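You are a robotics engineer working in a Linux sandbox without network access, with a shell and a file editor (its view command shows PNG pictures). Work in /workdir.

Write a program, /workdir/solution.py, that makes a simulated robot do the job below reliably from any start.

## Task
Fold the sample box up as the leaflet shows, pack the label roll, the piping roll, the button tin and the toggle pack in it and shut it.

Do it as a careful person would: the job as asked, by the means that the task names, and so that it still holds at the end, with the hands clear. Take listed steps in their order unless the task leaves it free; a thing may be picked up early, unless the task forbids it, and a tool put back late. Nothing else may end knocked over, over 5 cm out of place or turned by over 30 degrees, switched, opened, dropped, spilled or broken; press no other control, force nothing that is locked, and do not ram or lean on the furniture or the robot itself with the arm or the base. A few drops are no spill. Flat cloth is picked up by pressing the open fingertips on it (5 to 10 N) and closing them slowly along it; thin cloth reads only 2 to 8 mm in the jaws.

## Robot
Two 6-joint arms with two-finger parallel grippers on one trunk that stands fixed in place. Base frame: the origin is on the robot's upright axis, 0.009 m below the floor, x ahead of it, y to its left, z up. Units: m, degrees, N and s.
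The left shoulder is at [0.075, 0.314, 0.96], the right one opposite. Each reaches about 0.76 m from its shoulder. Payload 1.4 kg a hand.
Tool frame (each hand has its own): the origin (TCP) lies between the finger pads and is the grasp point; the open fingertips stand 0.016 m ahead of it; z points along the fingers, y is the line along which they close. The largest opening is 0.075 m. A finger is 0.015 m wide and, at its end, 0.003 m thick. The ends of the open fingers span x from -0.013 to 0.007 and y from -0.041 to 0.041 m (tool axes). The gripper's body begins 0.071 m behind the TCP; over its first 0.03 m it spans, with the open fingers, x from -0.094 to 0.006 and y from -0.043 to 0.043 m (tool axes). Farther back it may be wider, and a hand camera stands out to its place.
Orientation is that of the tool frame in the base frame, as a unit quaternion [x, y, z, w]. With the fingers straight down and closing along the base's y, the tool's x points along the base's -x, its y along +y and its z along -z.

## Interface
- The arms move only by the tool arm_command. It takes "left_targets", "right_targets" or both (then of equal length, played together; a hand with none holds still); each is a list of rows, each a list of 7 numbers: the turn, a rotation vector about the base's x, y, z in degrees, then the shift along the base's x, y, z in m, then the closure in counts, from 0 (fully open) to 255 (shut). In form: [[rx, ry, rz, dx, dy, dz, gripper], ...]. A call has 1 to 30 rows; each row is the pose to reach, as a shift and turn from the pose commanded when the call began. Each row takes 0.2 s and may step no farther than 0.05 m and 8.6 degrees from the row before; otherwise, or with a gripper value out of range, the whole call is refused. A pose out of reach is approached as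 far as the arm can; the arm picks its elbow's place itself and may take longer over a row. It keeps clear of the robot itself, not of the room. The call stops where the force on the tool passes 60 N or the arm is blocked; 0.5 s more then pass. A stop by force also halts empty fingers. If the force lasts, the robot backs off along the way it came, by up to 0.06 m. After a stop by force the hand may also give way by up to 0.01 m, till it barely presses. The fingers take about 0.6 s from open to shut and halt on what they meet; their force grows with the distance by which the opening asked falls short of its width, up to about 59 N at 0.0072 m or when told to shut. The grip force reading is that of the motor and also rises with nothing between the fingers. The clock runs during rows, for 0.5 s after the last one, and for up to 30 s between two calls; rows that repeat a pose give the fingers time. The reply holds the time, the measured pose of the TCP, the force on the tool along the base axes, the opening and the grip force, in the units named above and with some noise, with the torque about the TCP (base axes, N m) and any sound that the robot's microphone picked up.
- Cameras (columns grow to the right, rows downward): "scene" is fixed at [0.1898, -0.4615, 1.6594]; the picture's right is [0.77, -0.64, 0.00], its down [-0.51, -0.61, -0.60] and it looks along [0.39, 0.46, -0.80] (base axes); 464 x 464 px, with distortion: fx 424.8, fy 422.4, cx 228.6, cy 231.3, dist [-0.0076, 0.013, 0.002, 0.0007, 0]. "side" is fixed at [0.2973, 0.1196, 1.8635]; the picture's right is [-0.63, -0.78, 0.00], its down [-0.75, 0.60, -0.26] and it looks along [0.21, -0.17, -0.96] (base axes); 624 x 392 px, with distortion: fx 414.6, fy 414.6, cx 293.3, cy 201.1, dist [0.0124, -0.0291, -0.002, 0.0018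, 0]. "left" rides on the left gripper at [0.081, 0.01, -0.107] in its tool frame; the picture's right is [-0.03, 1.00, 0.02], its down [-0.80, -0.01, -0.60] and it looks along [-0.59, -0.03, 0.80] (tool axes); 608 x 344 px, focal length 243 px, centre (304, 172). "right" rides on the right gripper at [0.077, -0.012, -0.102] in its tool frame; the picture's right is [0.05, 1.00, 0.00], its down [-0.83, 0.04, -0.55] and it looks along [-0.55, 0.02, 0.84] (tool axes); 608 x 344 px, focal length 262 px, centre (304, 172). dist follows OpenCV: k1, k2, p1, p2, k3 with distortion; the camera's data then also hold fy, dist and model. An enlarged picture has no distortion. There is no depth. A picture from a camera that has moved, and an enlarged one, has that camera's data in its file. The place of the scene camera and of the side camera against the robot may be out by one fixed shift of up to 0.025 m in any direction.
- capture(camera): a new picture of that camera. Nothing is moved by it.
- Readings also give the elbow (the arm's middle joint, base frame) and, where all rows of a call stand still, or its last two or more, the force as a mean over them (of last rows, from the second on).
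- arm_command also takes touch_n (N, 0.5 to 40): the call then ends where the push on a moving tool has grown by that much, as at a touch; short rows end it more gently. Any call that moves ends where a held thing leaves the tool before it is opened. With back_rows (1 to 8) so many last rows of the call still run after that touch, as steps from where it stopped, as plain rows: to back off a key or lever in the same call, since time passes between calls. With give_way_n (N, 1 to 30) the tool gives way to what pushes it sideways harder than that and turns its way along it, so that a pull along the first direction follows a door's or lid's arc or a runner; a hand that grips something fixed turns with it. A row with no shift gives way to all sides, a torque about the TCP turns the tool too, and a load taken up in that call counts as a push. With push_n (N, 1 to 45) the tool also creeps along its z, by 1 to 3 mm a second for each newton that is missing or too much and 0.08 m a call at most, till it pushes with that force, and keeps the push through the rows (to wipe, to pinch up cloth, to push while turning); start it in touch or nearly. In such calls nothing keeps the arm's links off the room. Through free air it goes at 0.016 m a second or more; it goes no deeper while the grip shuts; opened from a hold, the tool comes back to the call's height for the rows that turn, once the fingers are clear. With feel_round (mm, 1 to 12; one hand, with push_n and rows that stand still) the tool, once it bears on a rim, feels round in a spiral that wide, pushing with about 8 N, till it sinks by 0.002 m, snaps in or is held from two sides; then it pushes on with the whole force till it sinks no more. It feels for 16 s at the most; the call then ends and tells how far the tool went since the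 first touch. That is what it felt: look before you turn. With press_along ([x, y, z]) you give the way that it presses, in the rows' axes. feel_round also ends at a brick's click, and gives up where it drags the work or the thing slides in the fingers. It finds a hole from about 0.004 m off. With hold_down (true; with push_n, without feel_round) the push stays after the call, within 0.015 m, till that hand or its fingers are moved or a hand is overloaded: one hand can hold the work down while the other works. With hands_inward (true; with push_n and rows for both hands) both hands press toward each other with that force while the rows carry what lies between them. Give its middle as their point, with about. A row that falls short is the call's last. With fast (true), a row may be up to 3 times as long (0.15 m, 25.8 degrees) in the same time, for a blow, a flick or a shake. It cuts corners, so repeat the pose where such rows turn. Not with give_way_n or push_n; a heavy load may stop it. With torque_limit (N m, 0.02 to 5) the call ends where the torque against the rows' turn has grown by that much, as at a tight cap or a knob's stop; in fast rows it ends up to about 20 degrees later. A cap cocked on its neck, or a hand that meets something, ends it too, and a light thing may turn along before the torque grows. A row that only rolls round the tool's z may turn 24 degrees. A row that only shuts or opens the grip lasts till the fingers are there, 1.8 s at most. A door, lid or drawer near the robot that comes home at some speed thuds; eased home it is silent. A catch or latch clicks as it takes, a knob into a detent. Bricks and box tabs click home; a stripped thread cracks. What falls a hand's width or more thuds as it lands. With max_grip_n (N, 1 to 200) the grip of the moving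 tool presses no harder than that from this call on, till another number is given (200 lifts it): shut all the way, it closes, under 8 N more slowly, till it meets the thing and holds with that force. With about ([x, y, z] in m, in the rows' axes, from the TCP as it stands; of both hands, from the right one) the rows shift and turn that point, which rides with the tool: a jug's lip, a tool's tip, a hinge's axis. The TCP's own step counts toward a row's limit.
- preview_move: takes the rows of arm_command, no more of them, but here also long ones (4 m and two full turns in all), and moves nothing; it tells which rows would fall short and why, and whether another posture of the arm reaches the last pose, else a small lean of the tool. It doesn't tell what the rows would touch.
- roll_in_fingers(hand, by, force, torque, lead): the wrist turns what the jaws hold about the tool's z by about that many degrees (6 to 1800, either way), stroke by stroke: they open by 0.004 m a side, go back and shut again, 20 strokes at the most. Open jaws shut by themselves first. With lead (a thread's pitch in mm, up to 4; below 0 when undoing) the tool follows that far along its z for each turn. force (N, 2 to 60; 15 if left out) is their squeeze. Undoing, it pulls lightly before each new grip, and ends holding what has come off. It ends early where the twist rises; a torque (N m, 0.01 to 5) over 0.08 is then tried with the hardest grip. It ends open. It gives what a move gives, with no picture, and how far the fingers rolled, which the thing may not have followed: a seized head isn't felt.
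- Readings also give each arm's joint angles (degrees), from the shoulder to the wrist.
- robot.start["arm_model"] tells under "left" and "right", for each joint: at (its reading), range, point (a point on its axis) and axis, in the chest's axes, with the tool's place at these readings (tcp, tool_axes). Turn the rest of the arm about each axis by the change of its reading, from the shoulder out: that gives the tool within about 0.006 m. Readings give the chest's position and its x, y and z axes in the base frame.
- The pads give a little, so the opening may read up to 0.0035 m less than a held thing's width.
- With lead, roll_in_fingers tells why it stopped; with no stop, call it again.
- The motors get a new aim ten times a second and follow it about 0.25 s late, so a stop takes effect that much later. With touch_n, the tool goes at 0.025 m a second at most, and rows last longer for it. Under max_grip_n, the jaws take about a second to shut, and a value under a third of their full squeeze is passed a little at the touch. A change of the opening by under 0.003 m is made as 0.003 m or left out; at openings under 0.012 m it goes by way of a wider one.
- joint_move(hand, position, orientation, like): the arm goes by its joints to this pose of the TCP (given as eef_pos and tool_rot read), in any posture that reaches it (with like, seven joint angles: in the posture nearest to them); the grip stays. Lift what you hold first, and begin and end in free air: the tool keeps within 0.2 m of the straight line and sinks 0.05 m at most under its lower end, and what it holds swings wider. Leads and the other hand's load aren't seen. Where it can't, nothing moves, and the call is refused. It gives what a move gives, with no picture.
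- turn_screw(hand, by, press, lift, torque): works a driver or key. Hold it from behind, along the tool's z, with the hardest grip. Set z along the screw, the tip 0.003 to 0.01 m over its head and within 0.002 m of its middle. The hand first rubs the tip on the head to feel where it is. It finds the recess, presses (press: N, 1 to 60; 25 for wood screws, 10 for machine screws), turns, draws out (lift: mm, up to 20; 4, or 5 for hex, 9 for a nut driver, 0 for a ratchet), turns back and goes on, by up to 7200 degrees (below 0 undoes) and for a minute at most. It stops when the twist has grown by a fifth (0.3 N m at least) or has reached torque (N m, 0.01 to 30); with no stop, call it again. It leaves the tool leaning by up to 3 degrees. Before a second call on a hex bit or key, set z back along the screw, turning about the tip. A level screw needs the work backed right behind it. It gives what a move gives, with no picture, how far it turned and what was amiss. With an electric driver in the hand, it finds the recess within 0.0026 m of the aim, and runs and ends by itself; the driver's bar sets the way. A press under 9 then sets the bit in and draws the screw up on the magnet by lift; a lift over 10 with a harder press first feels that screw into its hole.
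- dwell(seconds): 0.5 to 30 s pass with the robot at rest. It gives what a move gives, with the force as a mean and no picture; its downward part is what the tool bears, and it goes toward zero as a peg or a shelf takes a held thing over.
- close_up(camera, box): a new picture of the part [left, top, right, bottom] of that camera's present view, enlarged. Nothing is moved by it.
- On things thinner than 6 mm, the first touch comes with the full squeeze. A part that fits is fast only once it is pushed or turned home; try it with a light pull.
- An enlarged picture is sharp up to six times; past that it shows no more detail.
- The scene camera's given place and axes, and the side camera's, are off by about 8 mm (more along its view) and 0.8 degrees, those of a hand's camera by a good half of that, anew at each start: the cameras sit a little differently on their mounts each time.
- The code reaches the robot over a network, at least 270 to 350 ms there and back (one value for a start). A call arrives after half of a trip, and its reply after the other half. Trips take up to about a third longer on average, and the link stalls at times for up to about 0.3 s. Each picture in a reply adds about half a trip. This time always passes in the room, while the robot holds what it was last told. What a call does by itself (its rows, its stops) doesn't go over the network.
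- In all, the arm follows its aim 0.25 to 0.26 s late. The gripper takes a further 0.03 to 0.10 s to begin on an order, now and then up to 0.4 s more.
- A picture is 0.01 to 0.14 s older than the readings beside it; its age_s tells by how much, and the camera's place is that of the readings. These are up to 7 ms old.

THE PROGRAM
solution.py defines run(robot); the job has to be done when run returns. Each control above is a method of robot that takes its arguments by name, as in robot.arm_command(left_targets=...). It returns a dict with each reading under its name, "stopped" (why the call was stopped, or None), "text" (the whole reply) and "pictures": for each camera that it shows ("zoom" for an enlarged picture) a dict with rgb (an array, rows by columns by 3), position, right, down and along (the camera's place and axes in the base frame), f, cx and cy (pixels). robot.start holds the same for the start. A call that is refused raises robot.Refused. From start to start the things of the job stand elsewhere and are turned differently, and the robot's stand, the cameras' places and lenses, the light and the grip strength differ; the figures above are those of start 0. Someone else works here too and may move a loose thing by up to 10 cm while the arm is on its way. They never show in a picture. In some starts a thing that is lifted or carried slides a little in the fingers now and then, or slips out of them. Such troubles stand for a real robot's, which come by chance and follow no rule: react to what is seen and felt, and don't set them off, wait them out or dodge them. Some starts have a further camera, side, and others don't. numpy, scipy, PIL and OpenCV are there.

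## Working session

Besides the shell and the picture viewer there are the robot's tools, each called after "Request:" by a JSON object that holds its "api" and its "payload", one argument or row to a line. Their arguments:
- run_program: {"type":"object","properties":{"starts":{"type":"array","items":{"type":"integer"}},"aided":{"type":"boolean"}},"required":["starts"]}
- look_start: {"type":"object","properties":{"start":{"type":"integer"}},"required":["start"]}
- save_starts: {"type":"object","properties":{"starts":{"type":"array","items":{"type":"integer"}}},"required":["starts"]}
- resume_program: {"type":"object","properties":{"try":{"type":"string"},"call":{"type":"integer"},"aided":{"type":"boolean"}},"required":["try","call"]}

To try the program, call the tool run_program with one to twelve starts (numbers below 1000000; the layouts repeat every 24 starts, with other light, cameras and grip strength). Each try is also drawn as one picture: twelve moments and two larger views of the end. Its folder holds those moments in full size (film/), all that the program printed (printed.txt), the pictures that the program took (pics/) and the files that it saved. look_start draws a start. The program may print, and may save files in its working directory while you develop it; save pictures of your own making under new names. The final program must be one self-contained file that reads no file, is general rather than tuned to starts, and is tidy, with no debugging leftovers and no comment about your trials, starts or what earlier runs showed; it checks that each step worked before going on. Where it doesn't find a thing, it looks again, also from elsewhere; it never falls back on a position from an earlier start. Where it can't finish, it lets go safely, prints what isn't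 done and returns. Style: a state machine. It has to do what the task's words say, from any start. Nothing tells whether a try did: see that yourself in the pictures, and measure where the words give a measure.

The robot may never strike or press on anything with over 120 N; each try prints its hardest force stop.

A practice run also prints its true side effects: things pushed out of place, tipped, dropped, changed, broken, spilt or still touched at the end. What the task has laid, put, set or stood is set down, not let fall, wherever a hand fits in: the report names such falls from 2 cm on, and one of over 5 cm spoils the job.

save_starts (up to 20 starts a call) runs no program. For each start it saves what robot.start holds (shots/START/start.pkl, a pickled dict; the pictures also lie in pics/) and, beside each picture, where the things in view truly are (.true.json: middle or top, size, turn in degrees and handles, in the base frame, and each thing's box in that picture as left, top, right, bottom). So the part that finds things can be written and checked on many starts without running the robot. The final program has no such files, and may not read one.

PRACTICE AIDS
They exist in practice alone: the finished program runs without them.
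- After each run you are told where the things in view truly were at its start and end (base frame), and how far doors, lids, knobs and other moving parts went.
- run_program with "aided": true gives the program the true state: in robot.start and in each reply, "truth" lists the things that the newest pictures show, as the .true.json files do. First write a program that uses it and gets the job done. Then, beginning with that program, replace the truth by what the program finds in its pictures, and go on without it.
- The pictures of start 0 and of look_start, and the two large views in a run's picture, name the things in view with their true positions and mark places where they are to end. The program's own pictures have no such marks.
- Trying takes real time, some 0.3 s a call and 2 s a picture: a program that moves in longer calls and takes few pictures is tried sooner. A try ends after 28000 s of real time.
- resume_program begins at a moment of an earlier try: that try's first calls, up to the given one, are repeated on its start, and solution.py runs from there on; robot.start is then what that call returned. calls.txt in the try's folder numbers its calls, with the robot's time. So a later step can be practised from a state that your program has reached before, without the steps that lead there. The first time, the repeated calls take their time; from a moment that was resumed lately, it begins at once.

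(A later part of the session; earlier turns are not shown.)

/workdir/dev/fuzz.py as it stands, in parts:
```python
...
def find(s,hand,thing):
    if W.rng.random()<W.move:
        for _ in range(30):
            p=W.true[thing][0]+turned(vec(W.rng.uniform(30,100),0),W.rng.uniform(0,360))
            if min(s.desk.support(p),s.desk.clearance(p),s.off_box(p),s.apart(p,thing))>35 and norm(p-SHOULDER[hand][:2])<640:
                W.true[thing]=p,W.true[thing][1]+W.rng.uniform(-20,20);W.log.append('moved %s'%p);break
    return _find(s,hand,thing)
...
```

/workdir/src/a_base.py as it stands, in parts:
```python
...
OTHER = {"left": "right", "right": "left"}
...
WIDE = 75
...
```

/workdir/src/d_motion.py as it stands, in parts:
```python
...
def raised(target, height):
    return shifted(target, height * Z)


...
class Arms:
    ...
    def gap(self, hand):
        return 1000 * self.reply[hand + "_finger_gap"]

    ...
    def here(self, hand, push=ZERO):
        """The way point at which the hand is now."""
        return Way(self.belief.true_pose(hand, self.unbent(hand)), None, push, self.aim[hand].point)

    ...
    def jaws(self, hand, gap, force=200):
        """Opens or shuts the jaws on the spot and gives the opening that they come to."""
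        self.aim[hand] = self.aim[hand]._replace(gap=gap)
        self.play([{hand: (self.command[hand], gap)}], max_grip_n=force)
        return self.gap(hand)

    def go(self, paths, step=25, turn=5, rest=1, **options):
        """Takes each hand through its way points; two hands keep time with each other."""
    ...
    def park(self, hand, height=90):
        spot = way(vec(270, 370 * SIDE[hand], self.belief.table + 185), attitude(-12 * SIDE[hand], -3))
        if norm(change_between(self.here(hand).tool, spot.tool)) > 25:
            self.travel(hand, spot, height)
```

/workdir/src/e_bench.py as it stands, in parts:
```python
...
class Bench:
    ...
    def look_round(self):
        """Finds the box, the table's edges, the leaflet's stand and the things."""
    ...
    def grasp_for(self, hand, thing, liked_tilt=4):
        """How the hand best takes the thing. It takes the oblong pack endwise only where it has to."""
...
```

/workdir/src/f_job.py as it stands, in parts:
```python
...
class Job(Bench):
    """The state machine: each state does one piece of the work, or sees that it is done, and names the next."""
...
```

```bash
cd /workdir; for r in 127_start48 127_start35; do echo "== $r"; grep -B9 -A1 -m1 crack runs/$r/log.txt | cut -c1-110; done; for r in 126_start25 129_start48 129_start35 122_start53; do echo "== $r $(grep -c crack runs/$r/log.txt) cracks, $(grep -c '^##' runs/$r/log.txt) lines"; grep '^##' runs/$r/log.txt | cut -c1-260 | head -4; done
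```

```text
== 127_start48
== clear_table 50 t145
51 pick:2 | 
52 find:4 l[-179  201   55] g74/0 | 
53 SIGHT toggle pack 0.75 [580. 358.] [-4. 12.]
54 pick:5 l[-162  217    7] g74/0 | 
55 nip:5 l[-162  215    4] g52/0 | 
56 nip:6 l[-164  217   -2] g52/0 F[  0   0 -25] | 
57 nip:7 l[-164  216   -2] g51/12 F[  0   0 -25] | 
58 nip:8 l[-163  214   -3] g40/6 | 
59 nip:8 l[-160  218    2] g34/6 |  heard: crack
60 nip:9 l[-160  218    2] g34/7 | 
== 127_start35
38 SIGHT button tin 0.78 [ 466.3 -298.4] [ -7.7 -11.4]
== clear_table 38 t123
39 find:4 r[-32 419  59] g75/0 | 
40 SIGHT toggle pack 0.72 [ 347. -254.] [-8. -8.]
41 pick:5 r[-33 421   7] g75/0 | 
42 nip:5 r[-33 421   6] g54/0 | 
43 nip:6 r[-33 423  -2] g54/0 F[  0   0 -25] | 
44 nip:7 r[-33 422  -3] g52/8 F[  0   0 -25] | 
45 nip:8 r[-33 421  -1] g41/5 | 
46 nip:8 r[-35 419   1] g36/7 |  heard: crack
47 nip:9 r[-35 419   1] g36/7 | 
== 126_start25 0 cracks, 0 lines
== 129_start48 1 cracks, 18 lines
## 53.0/11 53.0/11 46.4/10 40.8/4 33.6/6!
## 50.4/10 50.4/11 46.2/11 40.4/3 33.8/3
## 49.0/10 49.0/11 42.4/10 36.8/4 33.6/8
## 51.2/10 51.2/10 48.6/9 37.4/2 33.8/4
== 129_start35 0 cracks, 18 lines
## 41.0/10 41.0/9 40.6/3 40.6/4 40.6/4
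## 47.0/9 47.0/9 44.2/7 41.0/4 41.0/4
## 40.6/12 40.6/12 40.3/4 40.6/5 40.6/5
## 41.3/9 41.3/9 40.3/6 40.6/7 40.6/6
== 122_start53 2 cracks, 1 lines
## 3:39.6/6.4/6.7 6:39.6/6.2/6.3 8:39.6/6.3/5.7 10:39.6/6.4/7.0 12:39.3/9.2/9.2 14:38.9/15.0/15.3 16:38.9/15.1/15.0 18:38.9/14.7/15.1 20:38.1/17.8/17.7 22:38.1/17.7/17.6 24:37.1/19.8/20.2 26:35.0/23.0/23.1! heard: crack
```

```bash
cd /workdir && cat > src/z_exp.py <<'EOF'
def exp(self):
    a,t=self.arms,'toggle pack';h='left' if self.things[t].place[1]>0 else 'right'
    def S():
        s='%.1f/%.0f'%(a.gap(h),a.reply[h+'_finger_force'])+'!'*('crack' in a.heard);a.heard='';return s
    a.park(OTHER[h])
    for i in range(24):
        if i%4==0:
            self.find(h,t);g=self.grasp_for(h,t).target;a.go({h:[raised(g,28),raised(g,3)]},step=10);g=g._replace(gap=None)
        a.go({h:[raised(g,2)._replace(gap=56),raised(g,-4)._replace(push=-3*Z)]},max_grip_n=200)
        a.go({h:[a.here(h,-17*Z)]})
        a.jaws(h,0,17);o=[S()]
        if a.gap(h)<42:
            a.jaws(h,0,7);o+=[S()]
            a.go({h:[a.here(h),raised(g,12),raised(g,-3)]},step=10);o+=[S()]
        a.jaws(h,56);print(*o,end=' | ')
        if '!' in ''.join(o)+S(): return
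Job.exp=exp
EOF
./build "resume='123_start25/state26',ticks=1,fails=0,state='exp'"
```

```text
(no output)
```

Request:
{"api": "resume_program", "payload": {
  "try": "123_start25",
  "call": 26,
  "aided": true
}}

```text
start 25: the program ran to its end; ended at 200 s after 53 calls; force stops 0; side effects: trim toggles broken; picture: runs/145_start25/film.png
truly, at the start (base frame, m): sample box middle [0.499, 0.02, 0.744], turned 130.0 degrees; label roll middle [0.508, -0.382, 0.753]; sample box inside top [0.498, 0.019, 0.746], turned 130.0 degrees; piping roll middle [0.294, 0.119, 0.752]; button tin middle [0.308, -0.298, 0.753], turned -124.0 degrees; toggle pack middle [0.474, 0.224, 0.753], turned 146.0 degrees; sample box lid flap middle [0.292, -0.154, 0.744], turned to 0.0 degrees (shut 90.0, open 0.0); sample box lid middle [0.358, -0.099, 0.744], turned to 0.0 degrees (shut 90.0, open 0.0); sample box right back ear middle [0.356, 0.043, 0.744], turned to 0.0 degrees (shut 90.0, open 0.0); sample box right lid wing middle [0.291, -0.025, 0.744], turned to 0.0 degrees (shut 90.0, open 0.0); sample box right side middle [0.428, 0.104, 0.744], turned to 0.0 degrees (shut 90.0, open 0.0); sample box left lid wing middle [0.42, -0.177, 0.744], turned to 0.0 degrees (shut 90.0, open 0.0); sample box back wall middle [0.427, -0.041, 0.744], turned to -0.0 degrees (shut 90.0, open 0.0); sample box left back ear middle [0.498, -0.125, 0.744], turned to 0.0 degrees (shut 90.0, open 0.0); sample box right front ear middle [0.503, 0.167, 0.744], turned to -0.0 degrees (shut 90.0, open 0.0); sample box front wall middle [0.572, 0.082, 0.744], turned to -0.0 degrees (shut 90.0, open 0.0)
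truly, at the end (base frame, m): sample box middle [0.499, 0.02, 0.744], turned 130.0 degrees; label roll middle [0.508, -0.382, 0.753]; sample box inside top [0.498, 0.019, 0.746], turned 130.0 degrees; piping roll middle [0.294, 0.119, 0.752]; button tin middle [0.308, -0.298, 0.753], turned -124.0 degrees; toggle pack middle [0.473, 0.222, 0.753], turned 144.0 degrees; sample box lid flap middle [0.292, -0.154, 0.744], turned to 0.0 degrees (shut 90.0, open 0.0); sample box left lid wing middle [0.42, -0.177, 0.744], turned to 0.0 degrees (shut 90.0, open 0.0); sample box lid middle [0.358, -0.099, 0.744], turned to 0.0 degrees (shut 90.0, open 0.0); sample box right front ear middle [0.503, 0.167, 0.744], turned to -0.0 degrees (shut 90.0, open 0.0); sample box right side middle [0.428, 0.104, 0.744], turned to 0.0 degrees (shut 90.0, open 0.0); sample box left back ear middle [0.498, -0.125, 0.744], turned to 0.0 degrees (shut 90.0, open 0.0); sample box right back ear middle [0.356, 0.043, 0.744], turned to 0.0 degrees (shut 90.0, open 0.0); sample box right lid wing middle [0.291, -0.025, 0.744], turned to 0.0 degrees (shut 90.0, open 0.0); sample box back wall middle [0.427, -0.041, 0.744], turned to -0.0 degrees (shut 90.0, open 0.0); leaflet middle [0.698, -0.455, 0.875], turned -91.0 degrees
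truly, parts that move: sample box lid flap turns from 90 (shut) to 0 (open) degrees: 0 at the start, 0 to 0 on the way, 0 at the end; sample box lid turns from 90 (shut) to 0 (open) degrees: 0 at the start, 0 to 0 on the way, 0 at the end; sample box right back ear turns from 90 (shut) to 0 (open) degrees: 0 at the start, 0 to 0 on the way, 0 at the end; sample box right lid wing turns from 90 (shut) to 0 (open) degrees: 0 at the start, 0 to 0 on the way, 0 at the end; sample box right side turns from 90 (shut) to 0 (open) degrees: 0 at the start, 0 to 0 on the way, 0 at the end; sample box left lid wing turns from 90 (shut) to 0 (open) degrees: 0 at the start, 0 to 0 on the way, 0 at the end; sample box back wall turns from 90 (shut) to 0 (open) degrees: -0 at the start, -0 to -0 on the way, -0 at the end; sample box left back ear turns from 90 (shut) to 0 (open) degrees: 0 at the start, 0 to 0 on the way, 0 at the end
38.4/11 38.4/11 38.0/10 | 38.4/10 37.2/6 37.6/6 | 37.2/15 36.8/5 37.2/5 | 37.2/11 37.2/10 36.8/8 | 36.8/14 36.0/6 36.4/7 | 36.8/11 35.6/6 35.6/7 | 35.6/13 35.2/5! 35.2/6 |
```

```bash
cd /workdir && cat > src/z_exp.py <<'EOF'
def exp(self):
    self.look_round()
    a,t=self.arms,'toggle pack';h='left' if self.things[t].place[1]>0 else 'right'
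    def S():
        s='%.1f/%.0f'%(a.gap(h),a.reply[h+'_finger_force'])+'!'*('crack' in a.heard);a.heard='';return s
    a.park(OTHER[h])
    for i in range(20):
        if i%5==0:
            self.find(h,t);g=self.grasp_for(h,t).target;a.go({h:[raised(g,28),raised(g,3)]},step=10);g=g._replace(gap=None)
        if i%4<3:
            a.go({h:[raised(g,2)._replace(gap=WIDE)]},max_grip_n=200);a.jaws(h,0,8.2);o=['A'+S()]
        else:
            a.go({h:[raised(g,2)._replace(gap=56),raised(g,-4)._replace(push=-3*Z)]},max_grip_n=200)
            a.go({h:[a.here(h,-14*Z)]});a.jaws(h,0,14);o=['B'+S()]
        a.jaws(h,0,7);o+=[S()]
        a.jaws(h,56);print(*o,end=' | ')
        if '!' in ''.join(o)+S(): return
Job.exp=exp
EOF
./build "ticks=1,fails=0,state='exp'"
```

```text
(no output)
```

Request:
{"api": "run_program", "payload": {
  "starts": [25,35,48,5023],
  "aided": true
}}

```text
start 25: the program ran to its end; ended at 284 s after 104 calls; force stops 0; side effects: trim toggles broken; picture: runs/146_start25/film.png
truly, at the start (base frame, m): sample box middle [0.499, 0.02, 0.744], turned 130.0 degrees; label roll middle [0.508, -0.382, 0.753]; sample box inside top [0.498, 0.019, 0.746], turned 130.0 degrees; piping roll middle [0.294, 0.119, 0.752]; button tin middle [0.308, -0.298, 0.753], turned -124.0 degrees; toggle pack middle [0.474, 0.224, 0.753], turned 146.0 degrees; sample box lid flap middle [0.292, -0.154, 0.744], turned to 0.0 degrees (shut 90.0, open 0.0); sample box lid middle [0.358, -0.099, 0.744], turned to 0.0 degrees (shut 90.0, open 0.0); sample box right back ear middle [0.356, 0.043, 0.744], turned to 0.0 degrees (shut 90.0, open 0.0); sample box right lid wing middle [0.291, -0.025, 0.744], turned to 0.0 degrees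 (shut 90.0, open 0.0); sample box right side middle [0.428, 0.104, 0.744], turned to 0.0 degrees (shut 90.0, open 0.0); sample box left lid wing middle [0.42, -0.177, 0.744], turned to 0.0 degrees (shut 90.0, open 0.0); sample box back wall middle [0.427, -0.041, 0.744], turned to -0.0 degrees (shut 90.0, open 0.0); sample box left back ear middle [0.498, -0.125, 0.744], turned to 0.0 degrees (shut 90.0, open 0.0); sample box right front ear middle [0.503, 0.167, 0.744], turned to -0.0 degrees (shut 90.0, open 0.0); sample box front wall middle [0.572, 0.082, 0.744], turned to -0.0 degrees (shut 90.0, open 0.0)
truly, at the end (base frame, m): sample box middle [0.499, 0.02, 0.744], turned 130.0 degrees; label roll middle [0.508, -0.382, 0.753]; sample box inside top [0.498, 0.019, 0.746], turned 130.0 degrees; piping roll middle [0.294, 0.119, 0.752]; button tin middle [0.308, -0.298, 0.753], turned -124.0 degrees; toggle pack middle [0.404, 0.224, 0.753], turned 147.0 degrees; sample box lid flap middle [0.292, -0.154, 0.744], turned to 0.0 degrees (shut 90.0, open 0.0); sample box left lid wing middle [0.42, -0.177, 0.744], turned to 0.0 degrees (shut 90.0, open 0.0); sample box lid middle [0.358, -0.099, 0.744], turned to 0.0 degrees (shut 90.0, open 0.0); sample box right front ear middle [0.503, 0.167, 0.744], turned to -0.0 degrees (shut 90.0, open 0.0); sample box right side middle [0.428, 0.104, 0.744], turned to 0.0 degrees (shut 90.0, open 0.0); sample box left back ear middle [0.498, -0.125, 0.744], turned to 0.0 degrees (shut 90.0, open 0.0); sample box right back ear middle [0.356, 0.043, 0.744], turned to 0.0 degrees (shut 90.0, open 0.0); sample box right lid wing middle [0.291, -0.025, 0.744], turned to 0.0 degrees (shut 90.0, open 0.0); sample box back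 wall middle [0.427, -0.041, 0.744], turned to -0.0 degrees (shut 90.0, open 0.0); leaflet middle [0.698, -0.455, 0.875], turned -91.0 degrees
truly, parts that move: sample box lid flap turns from 90 (shut) to 0 (open) degrees: 0 at the start, 0 to 0 on the way, 0 at the end; sample box lid turns from 90 (shut) to 0 (open) degrees: 0 at the start, 0 to 0 on the way, 0 at the end; sample box right back ear turns from 90 (shut) to 0 (open) degrees: 0 at the start, 0 to 0 on the way, 0 at the end; sample box right lid wing turns from 90 (shut) to 0 (open) degrees: 0 at the start, 0 to 0 on the way, 0 at the end; sample box right side turns from 90 (shut) to 0 (open) degrees: 0 at the start, 0 to 0 on the way, 0 at the end; sample box left lid wing turns from 90 (shut) to 0 (open) degrees: 0 at the start, 0 to 0 on the way, 0 at the end; sample box back wall turns from 90 (shut) to 0 (open) degrees: -0 at the start, -0 to -0 on the way, -0 at the end; sample box left back ear turns from 90 (shut) to 0 (open) degrees: 0 at the start, 0 to 0 on the way, 0 at the end
A37.6/8 37.6/9 | A37.2/9 37.2/9 | A37.2/8 37.2/8 | B37.6/9 37.6/9 | A36.8/10 36.8/9 | A36.8/10 36.8/10 | A36.8/10 36.8/10 | B52.4/9 52.4/8 | A36.8/9 36.8/10 | A36.4/10 36.4/10 | A36.8/5 36.8/5 | B48.0/9 48.0/9 | A33.6/13! 33.2/7 |

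start 35: the program ran to its end; ended at 255 s after 99 calls; force stops 0; side effects: trim toggles broken; picture: runs/146_start35/film.png
truly, at the start (base frame, m): sample box middle [0.559, 0.123, 0.742], turned 146.0 degrees; label roll middle [0.358, 0.287, 0.751]; sample box inside top [0.558, 0.121, 0.744], turned 146.0 degrees; piping roll middle [0.339, 0.141, 0.75]; button tin middle [0.535, -0.245, 0.75], turned 101.0 degrees; toggle pack middle [0.355, -0.246, 0.75], turned 117.0 degrees; sample box right back ear middle [0.415, 0.105, 0.742], turned to 0.0 degrees (shut 90.0, open 0.0); sample box right side middle [0.467, 0.184, 0.742], turned to 0.0 degrees (shut 90.0, open 0.0); sample box right lid wing middle [0.371, 0.022, 0.742], turned to 0.0 degrees (shut 90.0, open 0.0); sample box right front ear middle [0.521, 0.265, 0.742], turned to -0.0 degrees (shut 90.0, open 0.0); sample box lid flap middle [0.408, -0.102, 0.742], turned to 0.0 degrees (shut 90.0, open 0.0); sample box back wall middle [0.506, 0.044, 0.742], turned to -0.0 degrees (shut 90.0, open 0.0); sample box lid middle [0.456, -0.031, 0.742], turned to 0.0 degrees (shut 90.0, open 0.0); sample box front wall middle [0.612, 0.202, 0.742], turned to -0.0 degrees (shut 90.0, open 0.0); sample box wall top middle [0.627, 0.224, 0.742], turned to -0.0 degrees (shut 90.0, open 0.0); sample box left lid wing middle [0.537, -0.089, 0.742], turned to 0.0 degrees (shut 90.0, open 0.0)
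truly, at the end (base frame, m): sample box middle [0.559, 0.123, 0.742], turned 146.0 degrees; label roll middle [0.358, 0.287, 0.751]; sample box inside top [0.558, 0.121, 0.744], turned 146.0 degrees; piping roll middle [0.339, 0.141, 0.75]; button tin middle [0.535, -0.245, 0.75], turned 101.0 degrees; toggle pack middle [0.357, -0.246, 0.75], turned 118.0 degrees; sample box right side middle [0.467, 0.184, 0.742], turned to 0.0 degrees (shut 90.0, open 0.0); sample box right front ear middle [0.521, 0.265, 0.742], turned to -0.0 degrees (shut 90.0, open 0.0); sample box lid flap middle [0.408, -0.102, 0.742], turned to 0.0 degrees (shut 90.0, open 0.0); sample box right back ear middle [0.415, 0.105, 0.742], turned to 0.0 degrees (shut 90.0, open 0.0); sample box right lid wing middle [0.371, 0.022, 0.742], turned to 0.0 degrees (shut 90.0, open 0.0); sample box lid middle [0.456, -0.031, 0.742], turned to 0.0 degrees (shut 90.0, open 0.0); sample box left lid wing middle [0.537, -0.089, 0.742], turned to 0.0 degrees (shut 90.0, open 0.0); leaflet middle [0.704, -0.403, 0.873], turned -96.0 degrees; sample box front wall middle [0.612, 0.202, 0.742], turned to -0.0 degrees (shut 90.0, open 0.0); sample box wall top middle [0.627, 0.224, 0.742], turned to -0.0 degrees (shut 90.0, open 0.0)
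truly, parts that move: sample box right back ear turns from 90 (shut) to 0 (open) degrees: 0 at the start, 0 to 0 on the way, 0 at the end; sample box right side turns from 90 (shut) to 0 (open) degrees: 0 at the start, 0 to 0 on the way, 0 at the end; sample box right lid wing turns from 90 (shut) to 0 (open) degrees: 0 at the start, 0 to 0 on the way, 0 at the end; sample box right front ear turns from 90 (shut) to 0 (open) degrees: -0 at the start, -0 to -0 on the way, -0 at the end; sample box lid flap turns from 90 (shut) to 0 (open) degrees: 0 at the start, 0 to 0 on the way, 0 at the end; sample box back wall turns from 90 (shut) to 0 (open) degrees: -0 at the start, -0 to -0 on the way, -0 at the end; sample box lid turns from 90 (shut) to 0 (open) degrees: 0 at the start, 0 to 0 on the way, 0 at the end; sample box front wall turns from 90 (shut) to 0 (open) degrees: -0 at the start, -0 to -0 on the way, -0 at the end
A40.3/10 40.3/10 | A40.6/7 40.6/7 | A40.0/10 40.0/10 | B40.3/14 39.4/5 | A38.7/11 38.7/12 | A39.0/7 39.0/8 | A39.0/6 39.0/6 | B39.0/10 39.0/10 | A38.7/10 38.7/12 | A39.0/7 39.0/8 | A39.0/6 39.0/6 | B38.7/12 38.1/5 | A37.8/10 37.8/10 | A37.8/12 37.4/6! |

start 48: the program ran to its end; ended at 309 s after 128 calls; force stops 0; side effects: none; picture: runs/146_start48/film.png
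truly, at the start (base frame, m): sample box middle [0.462, 0.105, 0.75], turned -63.0 degrees; label roll middle [0.498, -0.111, 0.759]; sample box inside top [0.464, 0.106, 0.752], turned -63.0 degrees; piping roll middle [0.482, -0.208, 0.759]; button tin middle [0.45, 0.304, 0.759], turned 62.0 degrees; toggle pack middle [0.584, 0.346, 0.76], turned -33.0 degrees; sample box left front ear middle [0.326, 0.159, 0.75], turned to -0.0 degrees (shut 90.0, open 0.0); sample box left side middle [0.413, 0.203, 0.75], turned to 0.0 degrees (shut 90.0, open 0.0); sample box left back ear middle [0.497, 0.246, 0.75], turned to 0.0 degrees (shut 90.0, open 0.0); sample box front wall middle [0.377, 0.062, 0.75], turned to -0.0 degrees (shut 90.0, open 0.0); sample box wall top middle [0.353, 0.05, 0.75], turned to -0.0 degrees (shut 90.0, open 0.0); sample box inner wall middle [0.33, 0.038, 0.75], turned to -0.0 degrees (shut 90.0, open 0.0); sample box back wall middle [0.547, 0.148, 0.75], turned to -0.0 degrees (shut 90.0, open 0.0); sample box left lid wing middle [0.586, 0.279, 0.75], turned to 0.0 degrees (shut 90.0, open 0.0); sample box right front ear middle [0.425, -0.037, 0.75], turned to -0.0 degrees (shut 90.0, open 0.0); sample box right side middle [0.512, 0.006, 0.75], turned to 0.0 degrees (shut 90.0, open 0.0)
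truly, at the end (base frame, m): sample box middle [0.462, 0.103, 0.75], turned -64.0 degrees; label roll middle [0.498, -0.111, 0.759]; sample box inside top [0.463, 0.104, 0.752], turned -64.0 degrees; piping roll middle [0.482, -0.208, 0.759]; button tin middle [0.45, 0.304, 0.759], turned 62.0 degrees; toggle pack middle [0.577, 0.336, 0.76], turned -34.0 degrees; sample box left front ear middle [0.326, 0.158, 0.75], turned to 0.0 degrees (shut 90.0, open 0.0); sample box left side middle [0.413, 0.202, 0.75], turned to -0.0 degrees (shut 90.0, open 0.0); sample box left back ear middle [0.498, 0.243, 0.75], turned to 0.0 degrees (shut 90.0, open 0.0); sample box front wall middle [0.377, 0.061, 0.75], turned to 0.0 degrees (shut 90.0, open 0.0); sample box left lid wing middle [0.586, 0.276, 0.75], turned to -0.0 degrees (shut 90.0, open 0.0); sample box wall top middle [0.352, 0.049, 0.75], turned to 0.0 degrees (shut 90.0, open 0.0); sample box inner wall middle [0.329, 0.037, 0.75], turned to -0.0 degrees (shut 90.0, open 0.0); sample box back wall middle [0.547, 0.145, 0.75], turned to -0.0 degrees (shut 90.0, open 0.0); sample box right front ear middle [0.423, -0.039, 0.75], turned to 0.0 degrees (shut 90.0, open 0.0); sample box lid middle [0.628, 0.185, 0.75], turned to -0.0 degrees (shut 90.0, open 0.0)
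truly, parts that move: sample box left front ear turns from 90 (shut) to 0 (open) degrees: -0 at the start, -0 to -0 on the way, 0 at the end; sample box left side turns from 90 (shut) to 0 (open) degrees: 0 at the start, 0 to 0 on the way, -0 at the end; sample box left back ear turns from 90 (shut) to 0 (open) degrees: 0 at the start, 0 to 0 on the way, 0 at the end; sample box front wall turns from 90 (shut) to 0 (open) degrees: -0 at the start, -0 to -0 on the way, 0 at the end; sample box wall top turns from 90 (shut) to 0 (open) degrees: -0 at the start, -0 to -0 on the way, 0 at the end; sample box inner wall turns from 90 (shut) to 0 (open) degrees: -0 at the start, -0 to -0 on the way, -0 at the end; sample box back wall turns from 90 (shut) to 0 (open) degrees: -0 at the start, -0 to -0 on the way, -0 at the end; sample box left lid wing turns from 90 (shut) to 0 (open) degrees: 0 at the start, 0 to 0 on the way, -0 at the end
A38.8/10 38.8/10 | A39.0/7 39.0/8 | A39.0/6 39.0/7 | B39.0/10 39.0/10 | A39.0/8 39.0/8 | A38.2/10 38.2/10 | A38.0/10 38.0/10 | B38.6/10 38.4/10 | A38.0/11 38.0/10 | A37.6/11 37.6/11 | A37.2/10 37.2/12 | B37.4/14 36.8/7 | A36.8/11 36.8/10 | A36.8/11 36.8/10 | A36.8/11 36.8/11 | B37.0/11 36.8/11 | A36.8/9 36.8/10 | A36.8/11 36.8/10 | A36.8/11 36.8/10 | B37.2/11 37.0/11 |

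start 5023: the program ran to its end; ended at 132 s after 42 calls; force stops 0; side effects: trim toggles broken; picture: runs/146_start5023/film.png
truly, at the start (base frame, m): sample box middle [0.438, 0.131, 0.735], turned 104.0 degrees; label roll middle [0.278, -0.112, 0.743]; sample box inside top [0.436, 0.131, 0.736], turned 104.0 degrees; piping roll middle [0.493, -0.031, 0.743]; button tin middle [0.231, 0.362, 0.743], turned 156.0 degrees; toggle pack middle [0.462, 0.396, 0.743], turned -172.0 degrees; sample box left lid wing middle [0.279, -0.011, 0.735], turned to 0.0 degrees (shut 90.0, open 0.0); sample box lid middle [0.258, 0.087, 0.735], turned to -0.0 degrees (shut 90.0, open 0.0); sample box left back ear middle [0.372, 0.002, 0.735], turned to 0.0 degrees (shut 90.0, open 0.0); sample box lid flap middle [0.175, 0.066, 0.735], turned to -0.0 degrees (shut 90.0, open 0.0); sample box right back ear middle [0.319, 0.215, 0.735], turned to 0.0 degrees (shut 90.0, open 0.0); sample box back wall middle [0.345, 0.108, 0.735], turned to -0.0 degrees (shut 90.0, open 0.0); sample box right lid wing middle [0.231, 0.183, 0.735], turned to 0.0 degrees (shut 90.0, open 0.0); sample box right side middle [0.411, 0.238, 0.735], turned to 0.0 degrees (shut 90.0, open 0.0); sample box left side middle [0.464, 0.024, 0.735], turned to 0.0 degrees (shut 90.0, open 0.0); sample box right front ear middle [0.506, 0.262, 0.735], turned to -0.0 degrees (shut 90.0, open 0.0)
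truly, at the end (base frame, m): sample box middle [0.438, 0.131, 0.735], turned 104.0 degrees; label roll middle [0.278, -0.112, 0.743]; sample box inside top [0.436, 0.131, 0.736], turned 104.0 degrees; piping roll middle [0.493, -0.031, 0.743]; button tin middle [0.231, 0.362, 0.743], turned 156.0 degrees; toggle pack middle [0.463, 0.397, 0.743], turned -171.0 degrees; sample box right back ear middle [0.319, 0.215, 0.735], turned to 0.0 degrees (shut 90.0, open 0.0); sample box right lid wing middle [0.231, 0.183, 0.735], turned to 0.0 degrees (shut 90.0, open 0.0); sample box right side middle [0.411, 0.238, 0.735], turned to 0.0 degrees (shut 90.0, open 0.0); sample box right front ear middle [0.506, 0.262, 0.735], turned to -0.0 degrees (shut 90.0, open 0.0); sample box back wall middle [0.345, 0.108, 0.735], turned to -0.0 degrees (shut 90.0, open 0.0); sample box lid middle [0.258, 0.087, 0.735], turned to -0.0 degrees (shut 90.0, open 0.0); sample box lid flap middle [0.175, 0.066, 0.735], turned to -0.0 degrees (shut 90.0, open 0.0); sample box front wall middle [0.53, 0.154, 0.735], turned to -0.0 degrees (shut 90.0, open 0.0); sample box wall top middle [0.556, 0.161, 0.735], turned to -0.0 degrees (shut 90.0, open 0.0); sample box left lid wing middle [0.279, -0.011, 0.735], turned to 0.0 degrees (shut 90.0, open 0.0)
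truly, parts that move: sample box left lid wing turns from 90 (shut) to 0 (open) degrees: 0 at the start, 0 to 0 on the way, 0 at the end; sample box lid turns from 90 (shut) to 0 (open) degrees: -0 at the start, -0 to -0 on the way, -0 at the end; sample box left back ear turns from 90 (shut) to 0 (open) degrees: 0 at the start, 0 to 0 on the way, 0 at the end; sample box lid flap turns from 90 (shut) to 0 (open) degrees: -0 at the start, -0 to -0 on the way, -0 at the end; sample box right back ear turns from 90 (shut) to 0 (open) degrees: 0 at the start, 0 to 0 on the way, 0 at the end; sample box back wall turns from 90 (shut) to 0 (open) degrees: -0 at the start, -0 to -0 on the way, -0 at the end; sample box right lid wing turns from 90 (shut) to 0 (open) degrees: 0 at the start, 0 to 0 on the way, 0 at the end; sample box right side turns from 90 (shut) to 0 (open) degrees: 0 at the start, 0 to 0 on the way, 0 at the end
A39.3/9 39.3/9 | A38.9/12 36.1/17! |
```

```bash
cd /workdir && wc -l src/* && cat build
```

```text
   200 src/a_base.py
   390 src/b_box.py
   190 src/c_things.py
   195 src/d_motion.py
   443 src/e_bench.py
   605 src/f_job.py
   110 src/z_dev.py
    18 src/z_exp.py
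  2151 total
#!/bin/sh
# ./build final | ./build "dict-args e.g. resume='054_start2/state26',ticks=3,until='x',fails=0,state='y'"
cd /workdir; cat src/[a-f]_*.py > solution.py; [ "$1" = final ] || { cat src/z_dev.py src/z_exp.py; echo "CFG=dict($1)"; } >> solution.py; python3 -m py_compile solution.py
```

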